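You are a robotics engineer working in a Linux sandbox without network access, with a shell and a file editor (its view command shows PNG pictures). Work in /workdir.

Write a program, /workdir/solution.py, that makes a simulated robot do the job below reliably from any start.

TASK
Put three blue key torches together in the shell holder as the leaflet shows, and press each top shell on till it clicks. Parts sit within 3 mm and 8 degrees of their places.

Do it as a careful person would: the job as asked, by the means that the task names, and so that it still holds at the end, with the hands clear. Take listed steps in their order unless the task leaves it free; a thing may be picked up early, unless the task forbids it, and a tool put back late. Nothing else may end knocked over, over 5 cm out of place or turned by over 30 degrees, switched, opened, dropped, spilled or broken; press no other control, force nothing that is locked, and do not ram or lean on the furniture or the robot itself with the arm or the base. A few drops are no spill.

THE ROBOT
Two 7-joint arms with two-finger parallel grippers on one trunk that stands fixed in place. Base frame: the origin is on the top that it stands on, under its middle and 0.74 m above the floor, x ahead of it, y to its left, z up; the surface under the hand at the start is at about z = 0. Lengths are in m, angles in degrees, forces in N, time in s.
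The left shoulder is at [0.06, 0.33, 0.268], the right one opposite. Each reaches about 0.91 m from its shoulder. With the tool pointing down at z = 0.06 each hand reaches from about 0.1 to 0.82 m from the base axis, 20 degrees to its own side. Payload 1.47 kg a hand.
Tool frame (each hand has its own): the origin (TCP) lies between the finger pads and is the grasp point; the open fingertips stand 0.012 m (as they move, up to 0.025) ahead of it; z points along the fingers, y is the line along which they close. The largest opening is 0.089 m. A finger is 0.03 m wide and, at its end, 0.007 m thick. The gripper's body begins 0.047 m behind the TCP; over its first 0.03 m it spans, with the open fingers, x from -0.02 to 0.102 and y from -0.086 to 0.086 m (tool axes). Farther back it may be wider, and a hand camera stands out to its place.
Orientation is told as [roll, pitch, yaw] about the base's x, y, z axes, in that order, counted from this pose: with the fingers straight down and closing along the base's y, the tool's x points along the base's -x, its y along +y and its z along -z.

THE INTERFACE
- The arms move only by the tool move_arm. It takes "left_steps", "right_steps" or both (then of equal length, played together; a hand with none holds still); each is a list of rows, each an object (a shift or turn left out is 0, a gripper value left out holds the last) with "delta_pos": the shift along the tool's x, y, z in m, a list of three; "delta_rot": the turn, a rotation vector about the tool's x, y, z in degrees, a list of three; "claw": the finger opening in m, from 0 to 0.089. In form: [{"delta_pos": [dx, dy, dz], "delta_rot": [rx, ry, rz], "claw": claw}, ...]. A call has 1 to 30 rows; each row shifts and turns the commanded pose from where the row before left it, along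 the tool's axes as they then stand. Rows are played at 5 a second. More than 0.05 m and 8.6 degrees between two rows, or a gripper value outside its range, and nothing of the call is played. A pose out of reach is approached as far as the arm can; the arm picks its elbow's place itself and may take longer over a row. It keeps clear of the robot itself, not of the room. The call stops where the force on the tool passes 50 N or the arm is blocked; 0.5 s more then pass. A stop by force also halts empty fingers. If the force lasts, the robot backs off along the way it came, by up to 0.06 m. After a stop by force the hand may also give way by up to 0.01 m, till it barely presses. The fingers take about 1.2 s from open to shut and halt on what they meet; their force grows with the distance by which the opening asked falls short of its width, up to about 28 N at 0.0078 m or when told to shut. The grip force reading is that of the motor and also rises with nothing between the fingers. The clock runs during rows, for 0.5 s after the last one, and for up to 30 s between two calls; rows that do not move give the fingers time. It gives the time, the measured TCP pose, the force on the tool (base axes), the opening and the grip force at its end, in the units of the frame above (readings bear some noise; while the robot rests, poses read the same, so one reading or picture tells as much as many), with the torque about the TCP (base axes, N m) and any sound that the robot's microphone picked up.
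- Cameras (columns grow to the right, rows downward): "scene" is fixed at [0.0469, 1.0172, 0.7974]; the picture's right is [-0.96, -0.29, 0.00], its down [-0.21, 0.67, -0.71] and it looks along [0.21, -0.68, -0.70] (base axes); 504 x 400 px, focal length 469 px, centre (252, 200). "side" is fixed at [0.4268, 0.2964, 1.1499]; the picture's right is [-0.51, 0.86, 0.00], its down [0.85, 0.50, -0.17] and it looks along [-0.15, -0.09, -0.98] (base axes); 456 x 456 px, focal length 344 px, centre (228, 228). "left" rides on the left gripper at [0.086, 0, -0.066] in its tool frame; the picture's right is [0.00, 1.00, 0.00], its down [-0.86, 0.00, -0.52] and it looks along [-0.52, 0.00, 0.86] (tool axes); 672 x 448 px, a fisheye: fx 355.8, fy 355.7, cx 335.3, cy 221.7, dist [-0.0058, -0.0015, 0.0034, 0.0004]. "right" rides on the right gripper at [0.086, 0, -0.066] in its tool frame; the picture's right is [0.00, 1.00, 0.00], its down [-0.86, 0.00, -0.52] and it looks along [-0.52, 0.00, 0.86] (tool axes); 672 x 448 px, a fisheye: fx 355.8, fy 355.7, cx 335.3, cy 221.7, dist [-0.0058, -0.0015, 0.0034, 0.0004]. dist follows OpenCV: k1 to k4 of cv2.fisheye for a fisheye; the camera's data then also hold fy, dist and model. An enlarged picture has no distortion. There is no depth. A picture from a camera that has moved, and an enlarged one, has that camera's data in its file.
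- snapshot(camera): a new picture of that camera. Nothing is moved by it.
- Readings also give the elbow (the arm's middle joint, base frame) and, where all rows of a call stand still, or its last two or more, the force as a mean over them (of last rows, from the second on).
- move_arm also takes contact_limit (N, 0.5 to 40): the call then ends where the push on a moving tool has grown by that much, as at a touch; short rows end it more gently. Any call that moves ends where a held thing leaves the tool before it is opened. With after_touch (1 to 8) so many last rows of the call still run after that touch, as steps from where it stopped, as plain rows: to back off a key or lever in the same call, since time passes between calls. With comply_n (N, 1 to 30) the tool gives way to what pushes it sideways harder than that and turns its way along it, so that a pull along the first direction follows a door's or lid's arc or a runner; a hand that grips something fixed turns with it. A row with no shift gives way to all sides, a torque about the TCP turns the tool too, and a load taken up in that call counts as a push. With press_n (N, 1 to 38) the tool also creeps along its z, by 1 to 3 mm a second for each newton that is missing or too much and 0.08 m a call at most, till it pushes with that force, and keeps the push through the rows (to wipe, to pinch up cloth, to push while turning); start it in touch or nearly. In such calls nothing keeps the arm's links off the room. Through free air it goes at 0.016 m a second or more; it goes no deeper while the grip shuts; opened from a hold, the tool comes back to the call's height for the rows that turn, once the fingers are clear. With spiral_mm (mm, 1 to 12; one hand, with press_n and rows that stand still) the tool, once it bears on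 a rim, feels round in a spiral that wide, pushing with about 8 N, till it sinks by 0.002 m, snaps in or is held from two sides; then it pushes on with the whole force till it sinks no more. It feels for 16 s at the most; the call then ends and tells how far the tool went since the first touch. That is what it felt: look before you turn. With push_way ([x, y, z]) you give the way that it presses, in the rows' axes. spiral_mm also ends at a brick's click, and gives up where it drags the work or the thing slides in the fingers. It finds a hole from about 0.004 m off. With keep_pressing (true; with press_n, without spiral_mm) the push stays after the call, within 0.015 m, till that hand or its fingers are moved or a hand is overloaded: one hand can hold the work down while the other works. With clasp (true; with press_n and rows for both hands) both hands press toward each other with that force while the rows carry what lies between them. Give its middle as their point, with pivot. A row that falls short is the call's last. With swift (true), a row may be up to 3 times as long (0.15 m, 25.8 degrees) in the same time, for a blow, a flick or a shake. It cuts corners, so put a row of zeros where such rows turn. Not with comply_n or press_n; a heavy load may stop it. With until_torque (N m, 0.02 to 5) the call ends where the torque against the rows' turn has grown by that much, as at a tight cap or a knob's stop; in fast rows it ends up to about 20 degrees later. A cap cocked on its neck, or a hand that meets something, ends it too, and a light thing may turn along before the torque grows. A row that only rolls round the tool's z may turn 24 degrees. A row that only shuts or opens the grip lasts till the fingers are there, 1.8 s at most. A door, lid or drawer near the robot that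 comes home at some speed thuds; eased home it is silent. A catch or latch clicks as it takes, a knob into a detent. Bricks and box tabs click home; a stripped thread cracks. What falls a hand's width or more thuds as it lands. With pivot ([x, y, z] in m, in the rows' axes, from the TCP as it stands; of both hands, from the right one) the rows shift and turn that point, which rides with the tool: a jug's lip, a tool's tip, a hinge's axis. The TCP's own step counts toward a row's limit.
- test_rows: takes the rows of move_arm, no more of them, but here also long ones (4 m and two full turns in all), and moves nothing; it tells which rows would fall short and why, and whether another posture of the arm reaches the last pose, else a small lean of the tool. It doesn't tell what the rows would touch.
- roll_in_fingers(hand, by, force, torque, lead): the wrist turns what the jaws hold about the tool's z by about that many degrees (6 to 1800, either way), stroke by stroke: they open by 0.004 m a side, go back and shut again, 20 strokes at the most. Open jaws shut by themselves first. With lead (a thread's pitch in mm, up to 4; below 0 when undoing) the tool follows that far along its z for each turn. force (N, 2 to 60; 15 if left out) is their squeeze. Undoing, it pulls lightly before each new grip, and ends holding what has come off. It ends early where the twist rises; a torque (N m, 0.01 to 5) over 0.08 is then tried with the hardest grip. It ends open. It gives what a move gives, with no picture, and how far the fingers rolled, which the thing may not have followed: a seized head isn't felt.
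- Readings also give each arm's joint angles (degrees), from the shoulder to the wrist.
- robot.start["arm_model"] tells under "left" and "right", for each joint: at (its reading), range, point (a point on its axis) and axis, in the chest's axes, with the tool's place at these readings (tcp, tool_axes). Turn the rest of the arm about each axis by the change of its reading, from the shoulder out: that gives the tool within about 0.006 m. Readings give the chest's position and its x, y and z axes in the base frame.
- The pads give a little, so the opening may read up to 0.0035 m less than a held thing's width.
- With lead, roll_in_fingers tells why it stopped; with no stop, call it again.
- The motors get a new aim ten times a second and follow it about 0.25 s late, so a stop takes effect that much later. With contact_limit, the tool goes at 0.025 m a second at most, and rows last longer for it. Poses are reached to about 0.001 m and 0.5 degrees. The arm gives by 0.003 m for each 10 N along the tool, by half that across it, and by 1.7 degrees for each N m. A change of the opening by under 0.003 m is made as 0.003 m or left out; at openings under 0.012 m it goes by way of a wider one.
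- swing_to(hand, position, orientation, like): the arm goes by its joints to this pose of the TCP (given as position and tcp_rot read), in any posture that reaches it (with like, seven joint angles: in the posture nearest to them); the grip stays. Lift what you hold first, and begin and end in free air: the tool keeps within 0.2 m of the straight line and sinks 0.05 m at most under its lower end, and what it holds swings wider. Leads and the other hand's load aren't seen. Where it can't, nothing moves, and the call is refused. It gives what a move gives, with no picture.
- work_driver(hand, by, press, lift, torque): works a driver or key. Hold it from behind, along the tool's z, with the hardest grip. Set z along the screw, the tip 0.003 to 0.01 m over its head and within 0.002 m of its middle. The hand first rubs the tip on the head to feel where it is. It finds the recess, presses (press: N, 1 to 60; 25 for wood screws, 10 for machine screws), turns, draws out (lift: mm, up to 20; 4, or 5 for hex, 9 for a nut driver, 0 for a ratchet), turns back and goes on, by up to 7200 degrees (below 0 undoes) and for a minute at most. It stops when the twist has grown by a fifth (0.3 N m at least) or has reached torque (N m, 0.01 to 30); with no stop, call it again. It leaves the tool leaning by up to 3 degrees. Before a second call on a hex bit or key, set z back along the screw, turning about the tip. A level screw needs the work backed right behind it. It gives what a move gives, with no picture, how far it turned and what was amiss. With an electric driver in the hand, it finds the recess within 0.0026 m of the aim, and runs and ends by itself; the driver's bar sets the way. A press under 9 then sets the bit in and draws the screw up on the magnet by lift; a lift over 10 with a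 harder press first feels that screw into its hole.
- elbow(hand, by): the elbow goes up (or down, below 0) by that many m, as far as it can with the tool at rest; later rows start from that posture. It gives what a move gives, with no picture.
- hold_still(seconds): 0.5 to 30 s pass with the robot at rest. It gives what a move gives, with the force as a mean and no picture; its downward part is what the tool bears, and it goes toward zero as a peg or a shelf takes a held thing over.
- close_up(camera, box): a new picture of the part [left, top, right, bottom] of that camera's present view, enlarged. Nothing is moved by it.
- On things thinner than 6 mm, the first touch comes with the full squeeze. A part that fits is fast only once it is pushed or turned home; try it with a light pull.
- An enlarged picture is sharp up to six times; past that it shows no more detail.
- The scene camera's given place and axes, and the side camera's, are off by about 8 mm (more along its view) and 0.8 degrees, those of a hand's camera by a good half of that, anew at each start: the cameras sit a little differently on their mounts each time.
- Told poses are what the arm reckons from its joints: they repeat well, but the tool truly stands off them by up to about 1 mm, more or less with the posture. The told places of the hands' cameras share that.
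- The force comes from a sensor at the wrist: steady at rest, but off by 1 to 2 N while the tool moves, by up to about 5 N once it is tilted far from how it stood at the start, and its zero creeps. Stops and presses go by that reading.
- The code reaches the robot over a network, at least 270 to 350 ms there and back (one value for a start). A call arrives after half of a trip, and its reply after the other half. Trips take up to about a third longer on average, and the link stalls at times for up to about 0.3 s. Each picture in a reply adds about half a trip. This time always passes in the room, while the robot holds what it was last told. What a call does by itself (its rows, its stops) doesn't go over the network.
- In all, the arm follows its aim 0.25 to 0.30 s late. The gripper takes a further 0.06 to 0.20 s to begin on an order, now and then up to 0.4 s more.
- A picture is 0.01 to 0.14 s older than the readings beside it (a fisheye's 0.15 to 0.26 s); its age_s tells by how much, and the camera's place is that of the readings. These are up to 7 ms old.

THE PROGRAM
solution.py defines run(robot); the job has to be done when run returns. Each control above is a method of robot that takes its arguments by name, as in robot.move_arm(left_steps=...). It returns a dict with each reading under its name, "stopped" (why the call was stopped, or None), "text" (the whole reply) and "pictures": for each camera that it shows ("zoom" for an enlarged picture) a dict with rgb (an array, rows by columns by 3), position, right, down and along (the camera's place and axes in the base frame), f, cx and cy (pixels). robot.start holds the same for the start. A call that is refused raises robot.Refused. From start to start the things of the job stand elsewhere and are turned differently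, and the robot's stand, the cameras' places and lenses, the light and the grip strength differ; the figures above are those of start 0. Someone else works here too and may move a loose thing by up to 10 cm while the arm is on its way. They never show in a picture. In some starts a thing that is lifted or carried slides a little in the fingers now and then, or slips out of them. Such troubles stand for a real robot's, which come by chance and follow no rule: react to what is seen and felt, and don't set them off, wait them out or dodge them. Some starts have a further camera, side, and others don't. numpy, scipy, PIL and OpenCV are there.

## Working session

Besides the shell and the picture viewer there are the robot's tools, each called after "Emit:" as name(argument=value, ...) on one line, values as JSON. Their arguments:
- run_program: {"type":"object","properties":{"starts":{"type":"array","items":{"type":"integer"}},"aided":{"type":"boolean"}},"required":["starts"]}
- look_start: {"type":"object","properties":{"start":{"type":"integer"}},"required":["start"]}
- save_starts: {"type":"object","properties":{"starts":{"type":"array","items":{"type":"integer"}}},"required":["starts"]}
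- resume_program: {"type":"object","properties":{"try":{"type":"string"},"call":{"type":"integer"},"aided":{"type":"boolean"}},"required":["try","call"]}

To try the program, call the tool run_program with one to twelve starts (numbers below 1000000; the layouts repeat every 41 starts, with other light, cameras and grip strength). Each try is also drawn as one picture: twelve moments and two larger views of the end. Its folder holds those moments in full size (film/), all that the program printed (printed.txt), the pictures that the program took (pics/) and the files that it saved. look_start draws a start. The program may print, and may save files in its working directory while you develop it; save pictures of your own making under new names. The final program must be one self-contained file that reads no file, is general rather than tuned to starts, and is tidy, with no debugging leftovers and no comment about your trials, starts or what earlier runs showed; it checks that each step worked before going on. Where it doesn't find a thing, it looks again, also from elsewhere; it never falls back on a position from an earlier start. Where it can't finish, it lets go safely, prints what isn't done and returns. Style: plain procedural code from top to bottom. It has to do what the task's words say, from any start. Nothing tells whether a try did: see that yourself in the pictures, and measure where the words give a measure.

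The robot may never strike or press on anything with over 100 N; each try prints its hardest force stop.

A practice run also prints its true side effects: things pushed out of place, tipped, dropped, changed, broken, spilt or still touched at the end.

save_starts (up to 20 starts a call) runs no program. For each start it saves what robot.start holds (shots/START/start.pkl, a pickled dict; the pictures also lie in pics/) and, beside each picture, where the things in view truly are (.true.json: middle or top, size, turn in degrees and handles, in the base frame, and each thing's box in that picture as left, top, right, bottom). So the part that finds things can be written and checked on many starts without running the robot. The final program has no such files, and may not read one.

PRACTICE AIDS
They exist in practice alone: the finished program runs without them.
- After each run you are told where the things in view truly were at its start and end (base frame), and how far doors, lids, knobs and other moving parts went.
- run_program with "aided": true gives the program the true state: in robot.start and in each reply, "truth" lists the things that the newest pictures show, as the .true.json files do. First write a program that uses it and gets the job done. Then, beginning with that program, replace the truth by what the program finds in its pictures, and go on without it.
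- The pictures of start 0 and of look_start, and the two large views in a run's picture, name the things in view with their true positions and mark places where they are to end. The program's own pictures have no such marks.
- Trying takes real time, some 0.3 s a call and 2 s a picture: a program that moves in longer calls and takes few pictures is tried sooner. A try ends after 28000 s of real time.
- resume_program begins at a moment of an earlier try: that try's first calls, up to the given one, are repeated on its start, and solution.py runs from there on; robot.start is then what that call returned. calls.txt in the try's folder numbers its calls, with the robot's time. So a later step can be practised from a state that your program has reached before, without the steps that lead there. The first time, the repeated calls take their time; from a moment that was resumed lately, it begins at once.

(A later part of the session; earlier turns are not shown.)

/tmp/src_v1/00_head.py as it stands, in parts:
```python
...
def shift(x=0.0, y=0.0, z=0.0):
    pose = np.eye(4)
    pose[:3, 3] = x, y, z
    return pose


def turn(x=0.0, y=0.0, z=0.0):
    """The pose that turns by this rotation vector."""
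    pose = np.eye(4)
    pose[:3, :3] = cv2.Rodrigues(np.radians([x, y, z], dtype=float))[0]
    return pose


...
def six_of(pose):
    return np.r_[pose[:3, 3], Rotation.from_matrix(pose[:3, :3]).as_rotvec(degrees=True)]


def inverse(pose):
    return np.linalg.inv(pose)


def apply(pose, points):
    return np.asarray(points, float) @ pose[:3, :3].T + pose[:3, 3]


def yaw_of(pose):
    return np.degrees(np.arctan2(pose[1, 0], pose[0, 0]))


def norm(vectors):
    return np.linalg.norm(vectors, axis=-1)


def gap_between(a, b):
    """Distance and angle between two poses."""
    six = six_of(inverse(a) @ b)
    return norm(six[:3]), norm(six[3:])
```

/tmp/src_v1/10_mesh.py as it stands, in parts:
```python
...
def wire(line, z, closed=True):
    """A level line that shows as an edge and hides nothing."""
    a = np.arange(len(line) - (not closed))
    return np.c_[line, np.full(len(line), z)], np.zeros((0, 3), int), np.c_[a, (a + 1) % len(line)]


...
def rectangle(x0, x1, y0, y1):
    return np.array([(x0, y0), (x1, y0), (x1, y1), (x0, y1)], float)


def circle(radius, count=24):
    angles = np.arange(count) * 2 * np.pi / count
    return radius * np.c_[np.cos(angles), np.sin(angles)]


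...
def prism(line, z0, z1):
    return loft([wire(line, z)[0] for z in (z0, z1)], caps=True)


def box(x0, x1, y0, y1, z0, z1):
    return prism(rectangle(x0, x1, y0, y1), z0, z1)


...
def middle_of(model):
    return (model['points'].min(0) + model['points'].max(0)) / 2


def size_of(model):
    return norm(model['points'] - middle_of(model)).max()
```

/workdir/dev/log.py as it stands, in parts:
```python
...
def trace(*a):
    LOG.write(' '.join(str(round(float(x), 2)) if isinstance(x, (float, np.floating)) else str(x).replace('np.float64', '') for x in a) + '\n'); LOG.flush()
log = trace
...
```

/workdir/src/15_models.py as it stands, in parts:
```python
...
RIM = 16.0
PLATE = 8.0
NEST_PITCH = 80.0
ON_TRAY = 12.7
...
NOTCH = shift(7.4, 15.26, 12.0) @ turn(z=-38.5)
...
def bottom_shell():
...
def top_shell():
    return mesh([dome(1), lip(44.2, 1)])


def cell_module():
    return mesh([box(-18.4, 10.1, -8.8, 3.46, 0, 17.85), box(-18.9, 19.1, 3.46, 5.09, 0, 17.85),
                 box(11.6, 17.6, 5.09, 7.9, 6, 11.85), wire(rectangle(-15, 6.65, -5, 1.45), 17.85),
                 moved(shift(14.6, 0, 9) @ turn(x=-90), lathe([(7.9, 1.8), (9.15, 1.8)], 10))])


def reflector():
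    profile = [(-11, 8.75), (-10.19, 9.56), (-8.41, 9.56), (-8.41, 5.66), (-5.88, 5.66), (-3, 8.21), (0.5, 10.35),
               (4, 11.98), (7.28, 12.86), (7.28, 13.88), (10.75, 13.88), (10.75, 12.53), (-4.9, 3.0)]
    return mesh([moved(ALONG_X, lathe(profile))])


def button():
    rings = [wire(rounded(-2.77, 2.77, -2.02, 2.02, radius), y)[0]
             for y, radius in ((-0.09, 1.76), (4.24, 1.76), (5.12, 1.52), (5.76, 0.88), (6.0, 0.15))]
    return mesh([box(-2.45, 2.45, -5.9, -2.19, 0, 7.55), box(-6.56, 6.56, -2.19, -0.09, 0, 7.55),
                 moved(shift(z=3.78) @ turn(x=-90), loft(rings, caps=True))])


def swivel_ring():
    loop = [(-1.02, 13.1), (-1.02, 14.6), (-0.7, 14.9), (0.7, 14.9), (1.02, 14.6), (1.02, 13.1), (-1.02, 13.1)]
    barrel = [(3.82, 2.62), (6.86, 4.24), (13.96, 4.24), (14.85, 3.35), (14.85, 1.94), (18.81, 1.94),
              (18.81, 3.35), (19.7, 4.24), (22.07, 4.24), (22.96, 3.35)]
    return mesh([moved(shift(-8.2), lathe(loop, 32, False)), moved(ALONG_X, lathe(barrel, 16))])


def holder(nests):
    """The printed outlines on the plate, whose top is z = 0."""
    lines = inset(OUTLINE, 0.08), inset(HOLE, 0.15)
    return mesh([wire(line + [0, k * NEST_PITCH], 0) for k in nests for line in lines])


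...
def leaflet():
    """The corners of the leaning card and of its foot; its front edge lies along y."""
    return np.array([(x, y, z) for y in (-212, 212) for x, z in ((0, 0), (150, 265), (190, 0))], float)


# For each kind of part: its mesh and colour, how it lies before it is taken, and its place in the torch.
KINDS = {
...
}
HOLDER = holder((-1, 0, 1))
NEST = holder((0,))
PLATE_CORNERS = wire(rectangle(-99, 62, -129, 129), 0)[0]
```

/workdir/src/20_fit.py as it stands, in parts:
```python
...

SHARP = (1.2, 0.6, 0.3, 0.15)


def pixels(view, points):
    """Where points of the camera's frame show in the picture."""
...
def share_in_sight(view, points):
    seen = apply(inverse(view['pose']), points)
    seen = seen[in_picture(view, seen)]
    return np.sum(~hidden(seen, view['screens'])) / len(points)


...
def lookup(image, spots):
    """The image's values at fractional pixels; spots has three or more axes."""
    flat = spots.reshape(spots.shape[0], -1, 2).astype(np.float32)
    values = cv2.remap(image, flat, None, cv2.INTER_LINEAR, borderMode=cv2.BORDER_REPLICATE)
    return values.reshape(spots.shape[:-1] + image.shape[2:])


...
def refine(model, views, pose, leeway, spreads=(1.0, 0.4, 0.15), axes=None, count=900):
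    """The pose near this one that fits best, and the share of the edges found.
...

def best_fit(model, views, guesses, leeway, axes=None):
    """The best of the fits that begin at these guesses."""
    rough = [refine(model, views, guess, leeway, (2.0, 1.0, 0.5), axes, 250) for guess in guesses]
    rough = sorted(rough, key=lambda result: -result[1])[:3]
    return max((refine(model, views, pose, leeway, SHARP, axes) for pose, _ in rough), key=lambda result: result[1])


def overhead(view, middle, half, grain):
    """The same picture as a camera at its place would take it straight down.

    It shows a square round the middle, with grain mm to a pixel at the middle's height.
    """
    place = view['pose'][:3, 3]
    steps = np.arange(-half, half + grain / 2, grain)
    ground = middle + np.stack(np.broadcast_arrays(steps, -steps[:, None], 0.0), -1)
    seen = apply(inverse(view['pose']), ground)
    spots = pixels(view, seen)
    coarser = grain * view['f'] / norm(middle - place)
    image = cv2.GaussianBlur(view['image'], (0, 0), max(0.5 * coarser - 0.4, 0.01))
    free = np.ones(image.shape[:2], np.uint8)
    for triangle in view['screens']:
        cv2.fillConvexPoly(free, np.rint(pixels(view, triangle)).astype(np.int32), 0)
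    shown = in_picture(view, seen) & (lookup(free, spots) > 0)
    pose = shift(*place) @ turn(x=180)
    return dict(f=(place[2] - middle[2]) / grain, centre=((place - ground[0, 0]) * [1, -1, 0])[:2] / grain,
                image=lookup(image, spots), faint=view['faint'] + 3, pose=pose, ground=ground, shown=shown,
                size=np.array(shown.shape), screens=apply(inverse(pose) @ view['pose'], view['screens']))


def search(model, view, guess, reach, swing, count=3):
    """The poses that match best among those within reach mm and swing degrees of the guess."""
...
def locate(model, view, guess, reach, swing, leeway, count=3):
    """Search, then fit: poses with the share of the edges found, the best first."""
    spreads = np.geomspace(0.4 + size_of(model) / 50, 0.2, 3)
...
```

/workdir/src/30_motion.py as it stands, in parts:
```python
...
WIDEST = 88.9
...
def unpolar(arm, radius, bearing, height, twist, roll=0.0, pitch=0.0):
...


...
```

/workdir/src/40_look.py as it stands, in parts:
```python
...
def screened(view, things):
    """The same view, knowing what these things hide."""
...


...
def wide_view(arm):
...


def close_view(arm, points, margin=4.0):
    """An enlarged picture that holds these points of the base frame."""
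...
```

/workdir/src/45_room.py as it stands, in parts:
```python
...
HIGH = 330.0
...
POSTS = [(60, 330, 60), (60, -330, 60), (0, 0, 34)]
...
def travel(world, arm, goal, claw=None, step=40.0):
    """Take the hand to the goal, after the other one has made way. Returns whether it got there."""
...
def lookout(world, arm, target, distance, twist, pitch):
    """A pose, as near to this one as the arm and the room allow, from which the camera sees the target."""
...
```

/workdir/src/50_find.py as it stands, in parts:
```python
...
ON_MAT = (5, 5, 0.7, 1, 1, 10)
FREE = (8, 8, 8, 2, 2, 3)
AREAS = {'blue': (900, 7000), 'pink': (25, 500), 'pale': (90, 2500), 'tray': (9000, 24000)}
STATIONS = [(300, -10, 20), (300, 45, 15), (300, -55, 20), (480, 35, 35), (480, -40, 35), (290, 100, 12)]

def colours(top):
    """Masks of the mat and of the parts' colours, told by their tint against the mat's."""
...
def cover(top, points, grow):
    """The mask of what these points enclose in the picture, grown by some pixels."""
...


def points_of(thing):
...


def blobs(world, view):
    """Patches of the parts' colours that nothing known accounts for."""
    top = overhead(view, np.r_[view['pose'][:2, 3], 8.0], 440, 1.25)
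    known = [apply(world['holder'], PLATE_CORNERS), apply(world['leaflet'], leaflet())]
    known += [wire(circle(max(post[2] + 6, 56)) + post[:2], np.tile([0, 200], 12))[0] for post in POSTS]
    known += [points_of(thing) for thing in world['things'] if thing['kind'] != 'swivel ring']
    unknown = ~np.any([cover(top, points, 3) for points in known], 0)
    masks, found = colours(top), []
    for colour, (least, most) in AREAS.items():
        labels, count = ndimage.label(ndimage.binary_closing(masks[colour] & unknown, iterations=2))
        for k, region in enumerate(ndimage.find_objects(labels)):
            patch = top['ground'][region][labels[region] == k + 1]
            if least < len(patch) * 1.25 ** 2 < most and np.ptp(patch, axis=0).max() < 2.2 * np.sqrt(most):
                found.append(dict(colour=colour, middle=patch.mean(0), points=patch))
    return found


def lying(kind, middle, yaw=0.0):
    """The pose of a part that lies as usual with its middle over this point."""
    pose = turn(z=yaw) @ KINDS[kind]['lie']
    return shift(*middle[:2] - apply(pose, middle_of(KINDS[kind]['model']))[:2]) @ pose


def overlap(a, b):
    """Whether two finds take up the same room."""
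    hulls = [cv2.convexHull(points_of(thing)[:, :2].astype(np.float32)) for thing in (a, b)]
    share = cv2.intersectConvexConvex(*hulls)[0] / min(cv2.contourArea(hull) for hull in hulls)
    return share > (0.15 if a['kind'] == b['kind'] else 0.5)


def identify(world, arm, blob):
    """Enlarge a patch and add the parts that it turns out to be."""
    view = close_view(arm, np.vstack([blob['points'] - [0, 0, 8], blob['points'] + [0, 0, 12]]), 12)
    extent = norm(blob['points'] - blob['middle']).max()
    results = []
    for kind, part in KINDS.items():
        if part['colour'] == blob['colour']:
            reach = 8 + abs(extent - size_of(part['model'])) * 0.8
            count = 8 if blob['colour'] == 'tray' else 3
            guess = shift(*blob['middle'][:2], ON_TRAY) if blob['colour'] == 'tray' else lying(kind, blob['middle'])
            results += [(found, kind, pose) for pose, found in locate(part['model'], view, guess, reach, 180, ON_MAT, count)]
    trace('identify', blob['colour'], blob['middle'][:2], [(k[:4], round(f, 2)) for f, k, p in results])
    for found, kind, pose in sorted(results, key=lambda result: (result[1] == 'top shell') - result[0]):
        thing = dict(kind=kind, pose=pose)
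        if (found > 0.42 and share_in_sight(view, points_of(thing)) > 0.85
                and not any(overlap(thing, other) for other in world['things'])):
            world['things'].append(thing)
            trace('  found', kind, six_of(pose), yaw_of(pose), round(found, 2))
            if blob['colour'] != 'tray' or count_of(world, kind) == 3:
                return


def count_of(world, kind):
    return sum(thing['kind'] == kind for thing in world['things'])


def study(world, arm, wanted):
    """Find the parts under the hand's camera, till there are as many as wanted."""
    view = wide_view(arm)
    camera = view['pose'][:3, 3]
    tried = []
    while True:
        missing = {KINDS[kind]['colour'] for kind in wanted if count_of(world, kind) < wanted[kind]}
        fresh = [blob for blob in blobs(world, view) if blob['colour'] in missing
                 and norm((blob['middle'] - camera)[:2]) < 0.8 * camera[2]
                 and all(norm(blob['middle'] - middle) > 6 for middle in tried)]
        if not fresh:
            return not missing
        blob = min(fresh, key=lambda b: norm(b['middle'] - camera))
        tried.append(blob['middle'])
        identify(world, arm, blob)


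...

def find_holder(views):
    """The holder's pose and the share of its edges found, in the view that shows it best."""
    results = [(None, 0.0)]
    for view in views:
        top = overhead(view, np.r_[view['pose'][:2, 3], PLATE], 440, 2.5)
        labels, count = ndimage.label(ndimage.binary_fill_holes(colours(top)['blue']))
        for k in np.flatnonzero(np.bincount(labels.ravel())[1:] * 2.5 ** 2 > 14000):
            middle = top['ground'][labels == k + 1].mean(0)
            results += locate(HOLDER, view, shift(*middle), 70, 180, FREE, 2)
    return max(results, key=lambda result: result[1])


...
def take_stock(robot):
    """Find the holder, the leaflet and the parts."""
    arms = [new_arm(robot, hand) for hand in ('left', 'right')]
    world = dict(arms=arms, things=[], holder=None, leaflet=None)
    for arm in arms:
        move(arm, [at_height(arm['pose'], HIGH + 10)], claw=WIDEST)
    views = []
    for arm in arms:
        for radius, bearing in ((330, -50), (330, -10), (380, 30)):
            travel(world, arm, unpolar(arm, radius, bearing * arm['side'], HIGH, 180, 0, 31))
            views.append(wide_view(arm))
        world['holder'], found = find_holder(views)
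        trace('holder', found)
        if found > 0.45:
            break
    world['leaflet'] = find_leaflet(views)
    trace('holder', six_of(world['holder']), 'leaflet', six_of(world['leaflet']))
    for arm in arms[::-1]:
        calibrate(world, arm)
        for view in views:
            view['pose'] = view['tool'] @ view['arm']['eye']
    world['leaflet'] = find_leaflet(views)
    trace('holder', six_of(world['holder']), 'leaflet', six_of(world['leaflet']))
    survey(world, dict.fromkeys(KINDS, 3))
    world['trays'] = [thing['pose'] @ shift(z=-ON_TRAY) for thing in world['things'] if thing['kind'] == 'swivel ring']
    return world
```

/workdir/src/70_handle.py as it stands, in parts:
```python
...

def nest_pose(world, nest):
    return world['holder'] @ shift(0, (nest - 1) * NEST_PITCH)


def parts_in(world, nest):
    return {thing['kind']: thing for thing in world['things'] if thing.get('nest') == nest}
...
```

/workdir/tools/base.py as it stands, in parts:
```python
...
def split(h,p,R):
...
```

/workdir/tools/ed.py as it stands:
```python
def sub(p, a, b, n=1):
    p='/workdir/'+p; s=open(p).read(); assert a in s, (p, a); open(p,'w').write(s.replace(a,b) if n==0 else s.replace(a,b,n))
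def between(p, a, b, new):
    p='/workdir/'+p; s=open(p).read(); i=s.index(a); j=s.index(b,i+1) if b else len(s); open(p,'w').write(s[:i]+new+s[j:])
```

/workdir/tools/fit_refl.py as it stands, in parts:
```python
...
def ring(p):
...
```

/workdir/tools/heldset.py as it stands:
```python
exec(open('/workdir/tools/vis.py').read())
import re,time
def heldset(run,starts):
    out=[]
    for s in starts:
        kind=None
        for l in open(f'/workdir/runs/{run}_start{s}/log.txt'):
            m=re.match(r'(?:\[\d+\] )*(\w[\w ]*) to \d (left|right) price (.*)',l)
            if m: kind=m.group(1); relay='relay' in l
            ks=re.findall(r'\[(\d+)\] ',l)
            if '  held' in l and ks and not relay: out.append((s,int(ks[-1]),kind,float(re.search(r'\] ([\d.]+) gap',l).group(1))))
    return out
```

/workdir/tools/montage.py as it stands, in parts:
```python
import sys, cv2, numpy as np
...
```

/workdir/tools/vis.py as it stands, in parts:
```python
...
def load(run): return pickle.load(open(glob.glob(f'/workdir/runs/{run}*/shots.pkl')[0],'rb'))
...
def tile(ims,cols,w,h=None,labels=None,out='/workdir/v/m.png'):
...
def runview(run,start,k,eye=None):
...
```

View /workdir/v/m.png

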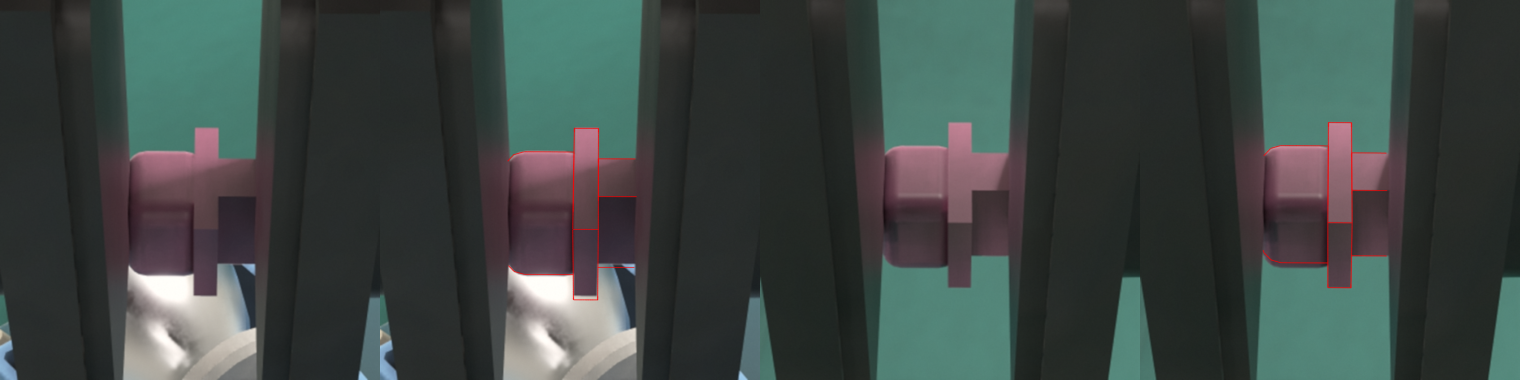

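```bash
cd /workdir; grep -n "sight" runs/020_start5/log.txt | cut -c1-60 | tail -6; python - <<'E'
exec(open('tools/vis.py').read())
import glob
w=pickle.load(open(sorted(glob.glob('runs/020_start5/world_*.pkl'),key=lambda f:int(f.split('_')[-1][:-4]))[0],'rb'))
import re
ks=[int(re.findall(r'\[(\d+)\] ',l)[-1]) for l in open('runs/020_start5/log.txt') if 'sight left' in l]
ims=[]
for k in (ks[0],ks[3]):
    v=runview('020',5,k,w['arms'][0]['eye'])
    H=w['holder']
    g=np.stack(np.meshgrid(np.arange(-105,70,0.25),np.arange(45,-45,-0.25),[15]),-1)[:,:,0]
    im=lookup(v['image'],pixels(v,apply(inverse(v['pose'])@H,g))).astype(np.uint8)[:,:,::-1].copy()
    for x in range(-100,70,20): cv2.line(im,((x+105)*4,0),((x+105)*4,8),(0,0,255)); cv2.putText(im,str(x),((x+105)*4,20),0,0.4,(0,0,255))
    for y in range(-40,45,20): cv2.line(im,(0,(45-y)*4),(8,(45-y)*4),(0,0,255)); cv2.putText(im,str(y),(10,(45-y)*4),0,0.4,(0,0,255))
    ims.append(im); print(apply(inverse(H),v['pose'][:3,3]))
cv2.imwrite('v/m.png',np.hstack(ims))
E
```

```text
12:[10] sight left 180 [385.42 369.56  11.    -0.26   0.03  
13:[11] sight left 250 [384.75 371.73   9.4   -0.17  -0.22  
14:[12] sight left 290 [383.98 370.63  10.45  -0.18  -0.61  
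15:[13] sight left 180 [385.93 369.68   9.88  -0.16   0.05  
16:[14] sight left 110 [386.11 368.38  10.21  -0.05   0.1   
17:[15] sight left 70 [384.47 369.8   10.62   0.35   0.22   
[  1.27  -2.67 317.38]
[100.39 -94.44 168.72]
```

View /workdir/v/m.png

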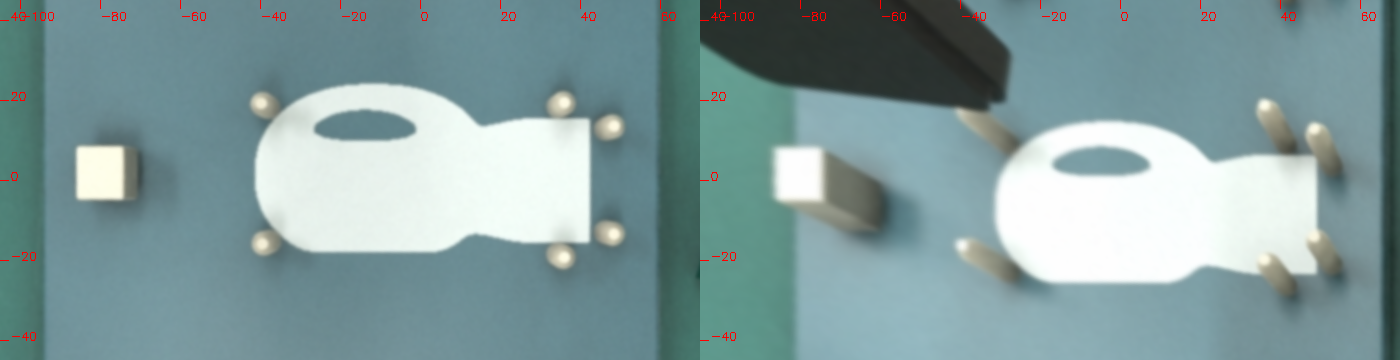

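```bash
cd /workdir; cat > /tmp/e2.py <<'E'
exec(open('/workdir/tools/ed.py').read())
m='src/15_models.py'
between(m,"# For each kind of part: its mesh and colour","HOLDER = holder",'''def pins():
    """The pins and the block that stand round one nest."""
    places = [(-39.5, 19), (-39.5, -15.8), (35.5, 19.3), (35.5, -19.3), (47.5, 13.3), (47.5, -13.3)]
    return [prism(circle(3, 8) + place, 0, 16)[0] for place in places] + [box(-86, -74, -5, 8.3, 0, 15)[0]]


# For each kind of part, in the leaflet's order: its mesh, its colours, its place in the torch, the directions
# that can point down as it rests (the usual one first), and the turns that leave its shape as it is.
KINDS = {
    'bottom shell': dict(model=bottom_shell(), colours=['blue'], seat=shift(),
                         downs=[(0, 0, -1), (0, 0, 1)], twins=[shift()]),
    'cell module': dict(model=cell_module(), colours=['pale'], seat=shift(-7.7, -2.5, 7.07),
                        downs=[(0, 0, -1), (0, -1, 0), (-0.12, 1, 0), (0, 0, 1)], twins=[shift()]),
    'reflector': dict(model=reflector(), colours=['pale'], seat=shift(31, 0, RIM),
                      downs=[(-0.25, 0, -1), (1, 0, 0), (-1, 0, 0)], twins=[turn(x=a) for a in range(0, 360, 30)]),
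    'button': dict(model=button(), colours=['pink'], seat=NOTCH @ shift(0, 1.44, 0.1),
                   downs=[(0, 0, -1), (0, -1, 0), (0, 1, 0), (1, 0.45, 0)], twins=[shift(), shift(z=7.55) @ turn(y=180)]),
    'swivel ring': dict(model=swivel_ring(), colours=['tray', 'pale'], seat=shift(-60.2, 1.65, RIM),
                        downs=[(-0.107, 0, -1)], twins=[shift(), turn(x=180)]),
    'top shell': dict(model=top_shell(), colours=['blue'], seat=shift(),
                      downs=[(0, 0, -1), (0, 0, 1)], twins=[shift()]),
}
''')
sub(m,"PLATE_CORNERS = wire(rectangle(-99, 62, -129, 129), 0)[0]\n","PLATE_CORNERS = wire(rectangle(-99, 62, -129, 129), 0)[0]\nTRAY = [box(-31, 77, -29, 29, 0, 4)[0], box(40, 72, -15, 15, 0, 15)[0]]\n\n\n")
f='src/20_fit.py'
between(f,"def best_fit(","def overhead(",'''def best_fit(model, views, guesses, leeway, axes=None):
    """The best of the fits that begin at these guesses; of two alike, the one nearer to the first guess."""
    def merit(result):
        return result[1] - 0.005 * sum(gap_between(guesses[0], result[0]))

    rough = [refine(model, views, guess, leeway, (1.5, 0.8, 0.4, 0.25), axes, 250) for guess in guesses]
    rough = sorted(rough, key=merit)[-3:]
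    return max((refine(model, views, pose, leeway, (0.6, 0.3, 0.15), axes) for pose, _ in rough), key=merit)


''')
sub(f,"SHARP = (1.2, 0.6, 0.3, 0.15)\n\n\n","\n")
g='src/50_find.py'
between(g,"def blobs(","def overlap(",'''def blobs(world, view):
    """Patches of the parts' colours that nothing known accounts for."""
    top = overhead(view, np.r_[view['pose'][:2, 3], 8.0], 440, 1.25)
    known = [apply(world['holder'], PLATE_CORNERS), apply(world['leaflet'], leaflet())]
    known += [wire(circle(max(post[2] + 6, 56)) + post[:2], np.tile([0, 200], 12))[0] for post in POSTS]
    known += [points_of(thing) for thing in world['things'] if thing['kind'] != 'swivel ring' or world['trays']]
    known += [apply(tray, np.vstack(TRAY)) for tray in world['trays']]
    unknown = ~np.any([cover(top, points, 3) for points in known], 0)
    masks, found = colours(top), []
    for colour, (least, most) in AREAS.items():
        labels, count = ndimage.label(ndimage.binary_closing(masks[colour] & unknown, iterations=2))
        for k, region in enumerate(ndimage.find_objects(labels)):
            patch = top['ground'][region][labels[region] == k + 1]
            if least < len(patch) * 1.25 ** 2 < most and np.ptp(patch, axis=0).max() < 2.2 * np.sqrt(most):
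                found.append(dict(colour=colour, middle=patch.mean(0), points=patch))
    return found


def grounded(kind, pose):
    """This pose of a part, shifted so that it touches the table with its middle over the origin."""
    model = KINDS[kind]['model']
    return shift(*-apply(pose, middle_of(model))[:2], -apply(pose, model['points'])[:, 2].min()) @ pose


def lying(kind, down):
    """The pose of a part that lies at the origin with this direction of its own pointing down."""
    axis = np.cross(down, [0, 0, -1]) + [1e-9, 0, 0]
    return grounded(kind, turn(*axis / norm(axis) * np.degrees(np.arctan2(norm(axis), -down[2]))))


''')
between(g,"def identify(","def count_of(",'''def identify(world, arm, blob, strays):
    """Enlarge a patch and add the parts that it turns out to be. Strays are kinds that may lie on any side."""
    view = close_view(arm, np.vstack([blob['points'] - [0, 0, 8], blob['points'] + [0, 0, 12]]), 12)
    extent = norm(blob['points'] - blob['middle']).max()
    on_tray, results = blob['colour'] == 'tray', []
    for kind, part in KINDS.items():
        if blob['colour'] == part['colours'][0] or (blob['colour'] in part['colours'] and kind in strays):
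            reach = 8 + abs(extent - size_of(part['model'])) * 0.8
            for down in part['downs'][:None if kind in strays else 1]:
                guess = shift(*blob['middle'][:2]) @ (shift(z=ON_TRAY) if on_tray else lying(kind, down))
                fits = locate(part['model'], view, guess, reach, 180, ON_MAT, 8 if on_tray else 3)
                results += [(found, kind, pose) for pose, found in fits]
    trace('identify', blob['colour'], blob['middle'][:2], [(k[:4], round(f, 2)) for f, k, p in results])
    for found, kind, pose in sorted(results, key=lambda result: (result[1] == 'top shell') - result[0]):
        thing = dict(kind=kind, pose=pose)
        if (found > (0.55 if strays else 0.42) and share_in_sight(view, points_of(thing)) > 0.85
                and not any(overlap(thing, other) for other in world['things'])):
            world['things'].append(thing)
            trace('  found', kind, six_of(pose), yaw_of(pose), round(found, 2))
            if on_tray and count_of(world, kind) == 3:
                world['trays'] = [ring['pose'] @ shift(z=-ON_TRAY) for ring in world['things'] if ring['kind'] == kind]
            if not on_tray or world['trays']:
                return


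''')
between(g,"def study(","def find_holder(",'''def missing(world):
    return [kind for kind in KINDS if count_of(world, kind) < 3]


def study(world, arm, strays):
    """Find the parts under the hand's camera. Returns whether all are known now."""
    view = wide_view(arm)
    camera = view['pose'][:3, 3]
    tried = []
    while True:
        wanted = {KINDS[kind]['colours'][-1 if world['trays'] else 0] for kind in missing(world)}
        fresh = [blob for blob in blobs(world, view) if blob['colour'] in wanted
                 and norm((blob['middle'] - camera)[:2]) < 0.8 * camera[2]
                 and all(norm(blob['middle'] - middle) > 6 for middle in tried)]
        if not fresh:
            return not wanted
        blob = min(fresh, key=lambda b: norm(b['middle'] - camera))
        tried.append(blob['middle'])
        identify(world, arm, blob, missing(world) if strays else [])


def survey(world, strays):
    """Look over the table from one place after another. Returns whether all parts were found."""
    for offset in (0, 1):
        for arm in world['arms']:
            for radius, bearing, pitch in STATIONS:
                goal = unpolar(arm, radius + 60 * offset, (bearing + 20 * offset) * arm['side'], HIGH,
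                               180 + 50 * offset, 0, pitch)
                if goal[1, 3] * world['arms'][0]['side'] > -480:
                    travel(world, arm, goal, WIDEST)
                    if study(world, arm, strays):
                        return True
    return False


def slants(kind):
    """Directions all round a part, leaving out those that its shape makes alike."""
    k = np.arange(40) + 0.5
    up, angle = 1 - k / 20, 2.39996 * k
    around = np.c_[np.sqrt(1 - up ** 2) * np.cos(angle), np.sqrt(1 - up ** 2) * np.sin(angle), up]
    chosen = [np.divide(down, norm(down)) for down in KINDS[kind]['downs']]
    twins = np.array(KINDS[kind]['twins'])[:, :3, :3]
    for down in around[np.argsort(up)]:
        if (twins @ down @ np.transpose(chosen)).max() < np.cos(np.radians(20)):
            chosen.append(down)
    return chosen


def hunt(world, arm, kind, place, reach):
    """Search by shape alone round this place for a part that may lie on anything, at any slant."""
    model, views = KINDS[kind]['model'], []
    middle, half = np.r_[place[:2], 18.0], reach + size_of(model)
    for twist, pitch in ((115, 8), (245, 8), (180, 31)):
        travel(world, arm, lookout(world, arm, middle, 170 + half, twist, pitch), WIDEST)
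        views.append(close_view(arm, wire(circle(half), 0)[0] + middle))
    others = [thing for thing in world['things'] if norm((thing['pose'][:3, 3] - middle)[:2]) < half + 50]
    top, camera = views[-1], views[-1]['pose'][:3, 3]
    views = [screened(view, others) for view in views]
    for downs in (KINDS[kind]['downs'], slants(kind)):
        rough = []
        for down in downs:
            guess = shift(*middle[:2], PLATE) @ lying(kind, down)
            rough += [refine(model, [top], pose, ANYHOW, (2, 1, 0.5, 0.3), None, 250)
                      for pose in search(model, top, guess, reach, 180, 6)]
        rough = [(pose, found) for pose, found in sorted(rough, key=lambda result: -result[1])
                 if not any(other['kind'] == kind and norm((other['pose'] - pose)[:2, 3]) < 6 for other in others)]
        fits = []
        for pose, _ in rough[:8]:
            ray = (pose[:3, 3] - camera) / (pose[2, 3] - camera[2])
            guesses = [shift(*ray * rise) @ pose for rise in (0, -5, 5, -10, 10, 15, 20, 25)]
            fits.append(best_fit(model, views, guesses, ANYHOW))
        pose, found = max(fits, key=lambda result: result[1], default=(None, 0))
        trace('hunt', kind, middle, [round(f, 2) for _, f in rough[:8]], [round(f, 2) for _, f in fits], pose is not None and six_of(pose))
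        if found > 0.5:
            world['things'].append(dict(kind=kind, pose=pose))
            return True
    return False


def find_again(world, arm, thing):
    """A part isn't where it should be: look round that place, then all over the table and the holder."""
    world['things'] = [other for other in world['things'] if other is not thing]
    kind, place = thing['kind'], thing['pose'][:3, 3] * [1, 1, 0]
    known = count_of(world, kind)
    for twist in (180, 90, 270):
        travel(world, arm, lookout(world, arm, place, 280, twist, 31), WIDEST)
        study(world, arm, True)
        if count_of(world, kind) > known or (twist == 180 and hunt(world, arm, kind, place, 55)):
            return
    survey(world, True)
    for centre in [nest_pose(world, nest) @ shift(-18) for nest in range(3)] + [tray @ shift(23) for tray in world['trays']]:
        if count_of(world, kind) == known:
            hunt(world, world['arms'][0], kind, centre[:3, 3], 75)


''')
sub(g,"FREE = (8, 8, 8, 2, 2, 3)\n","FREE = (8, 8, 8, 2, 2, 3)\nANYHOW = (5, 5, 5, 15, 15, 15)\n")
sub(g,"things=[], holder=None","things=[], trays=[], holder=None")
between(g,"    survey(world, dict.fromkeys(KINDS, 3))","    return world","    survey(world, False)\n")
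sub(g,"def blobs(","def nest_pose(world, nest):\n    return world['holder'] @ shift(0, (nest - 1) * NEST_PITCH)\n\n\ndef blobs(")
h='src/70_handle.py'
sub(h,"def nest_pose(world, nest):\n    return world['holder'] @ shift(0, (nest - 1) * NEST_PITCH)\n\n\n","")
E
python /tmp/e2.py; cat dev/stock.py | head -20; tools/build.sh dev/log.py dev/stock.py
```

```text
def run(robot):
    t = time.process_time()
    world = take_stock(robot)
    save_world(world)
    print({k: count_of(world, k) for k in KINDS}, time.process_time() - t)
1630 solution.py
```

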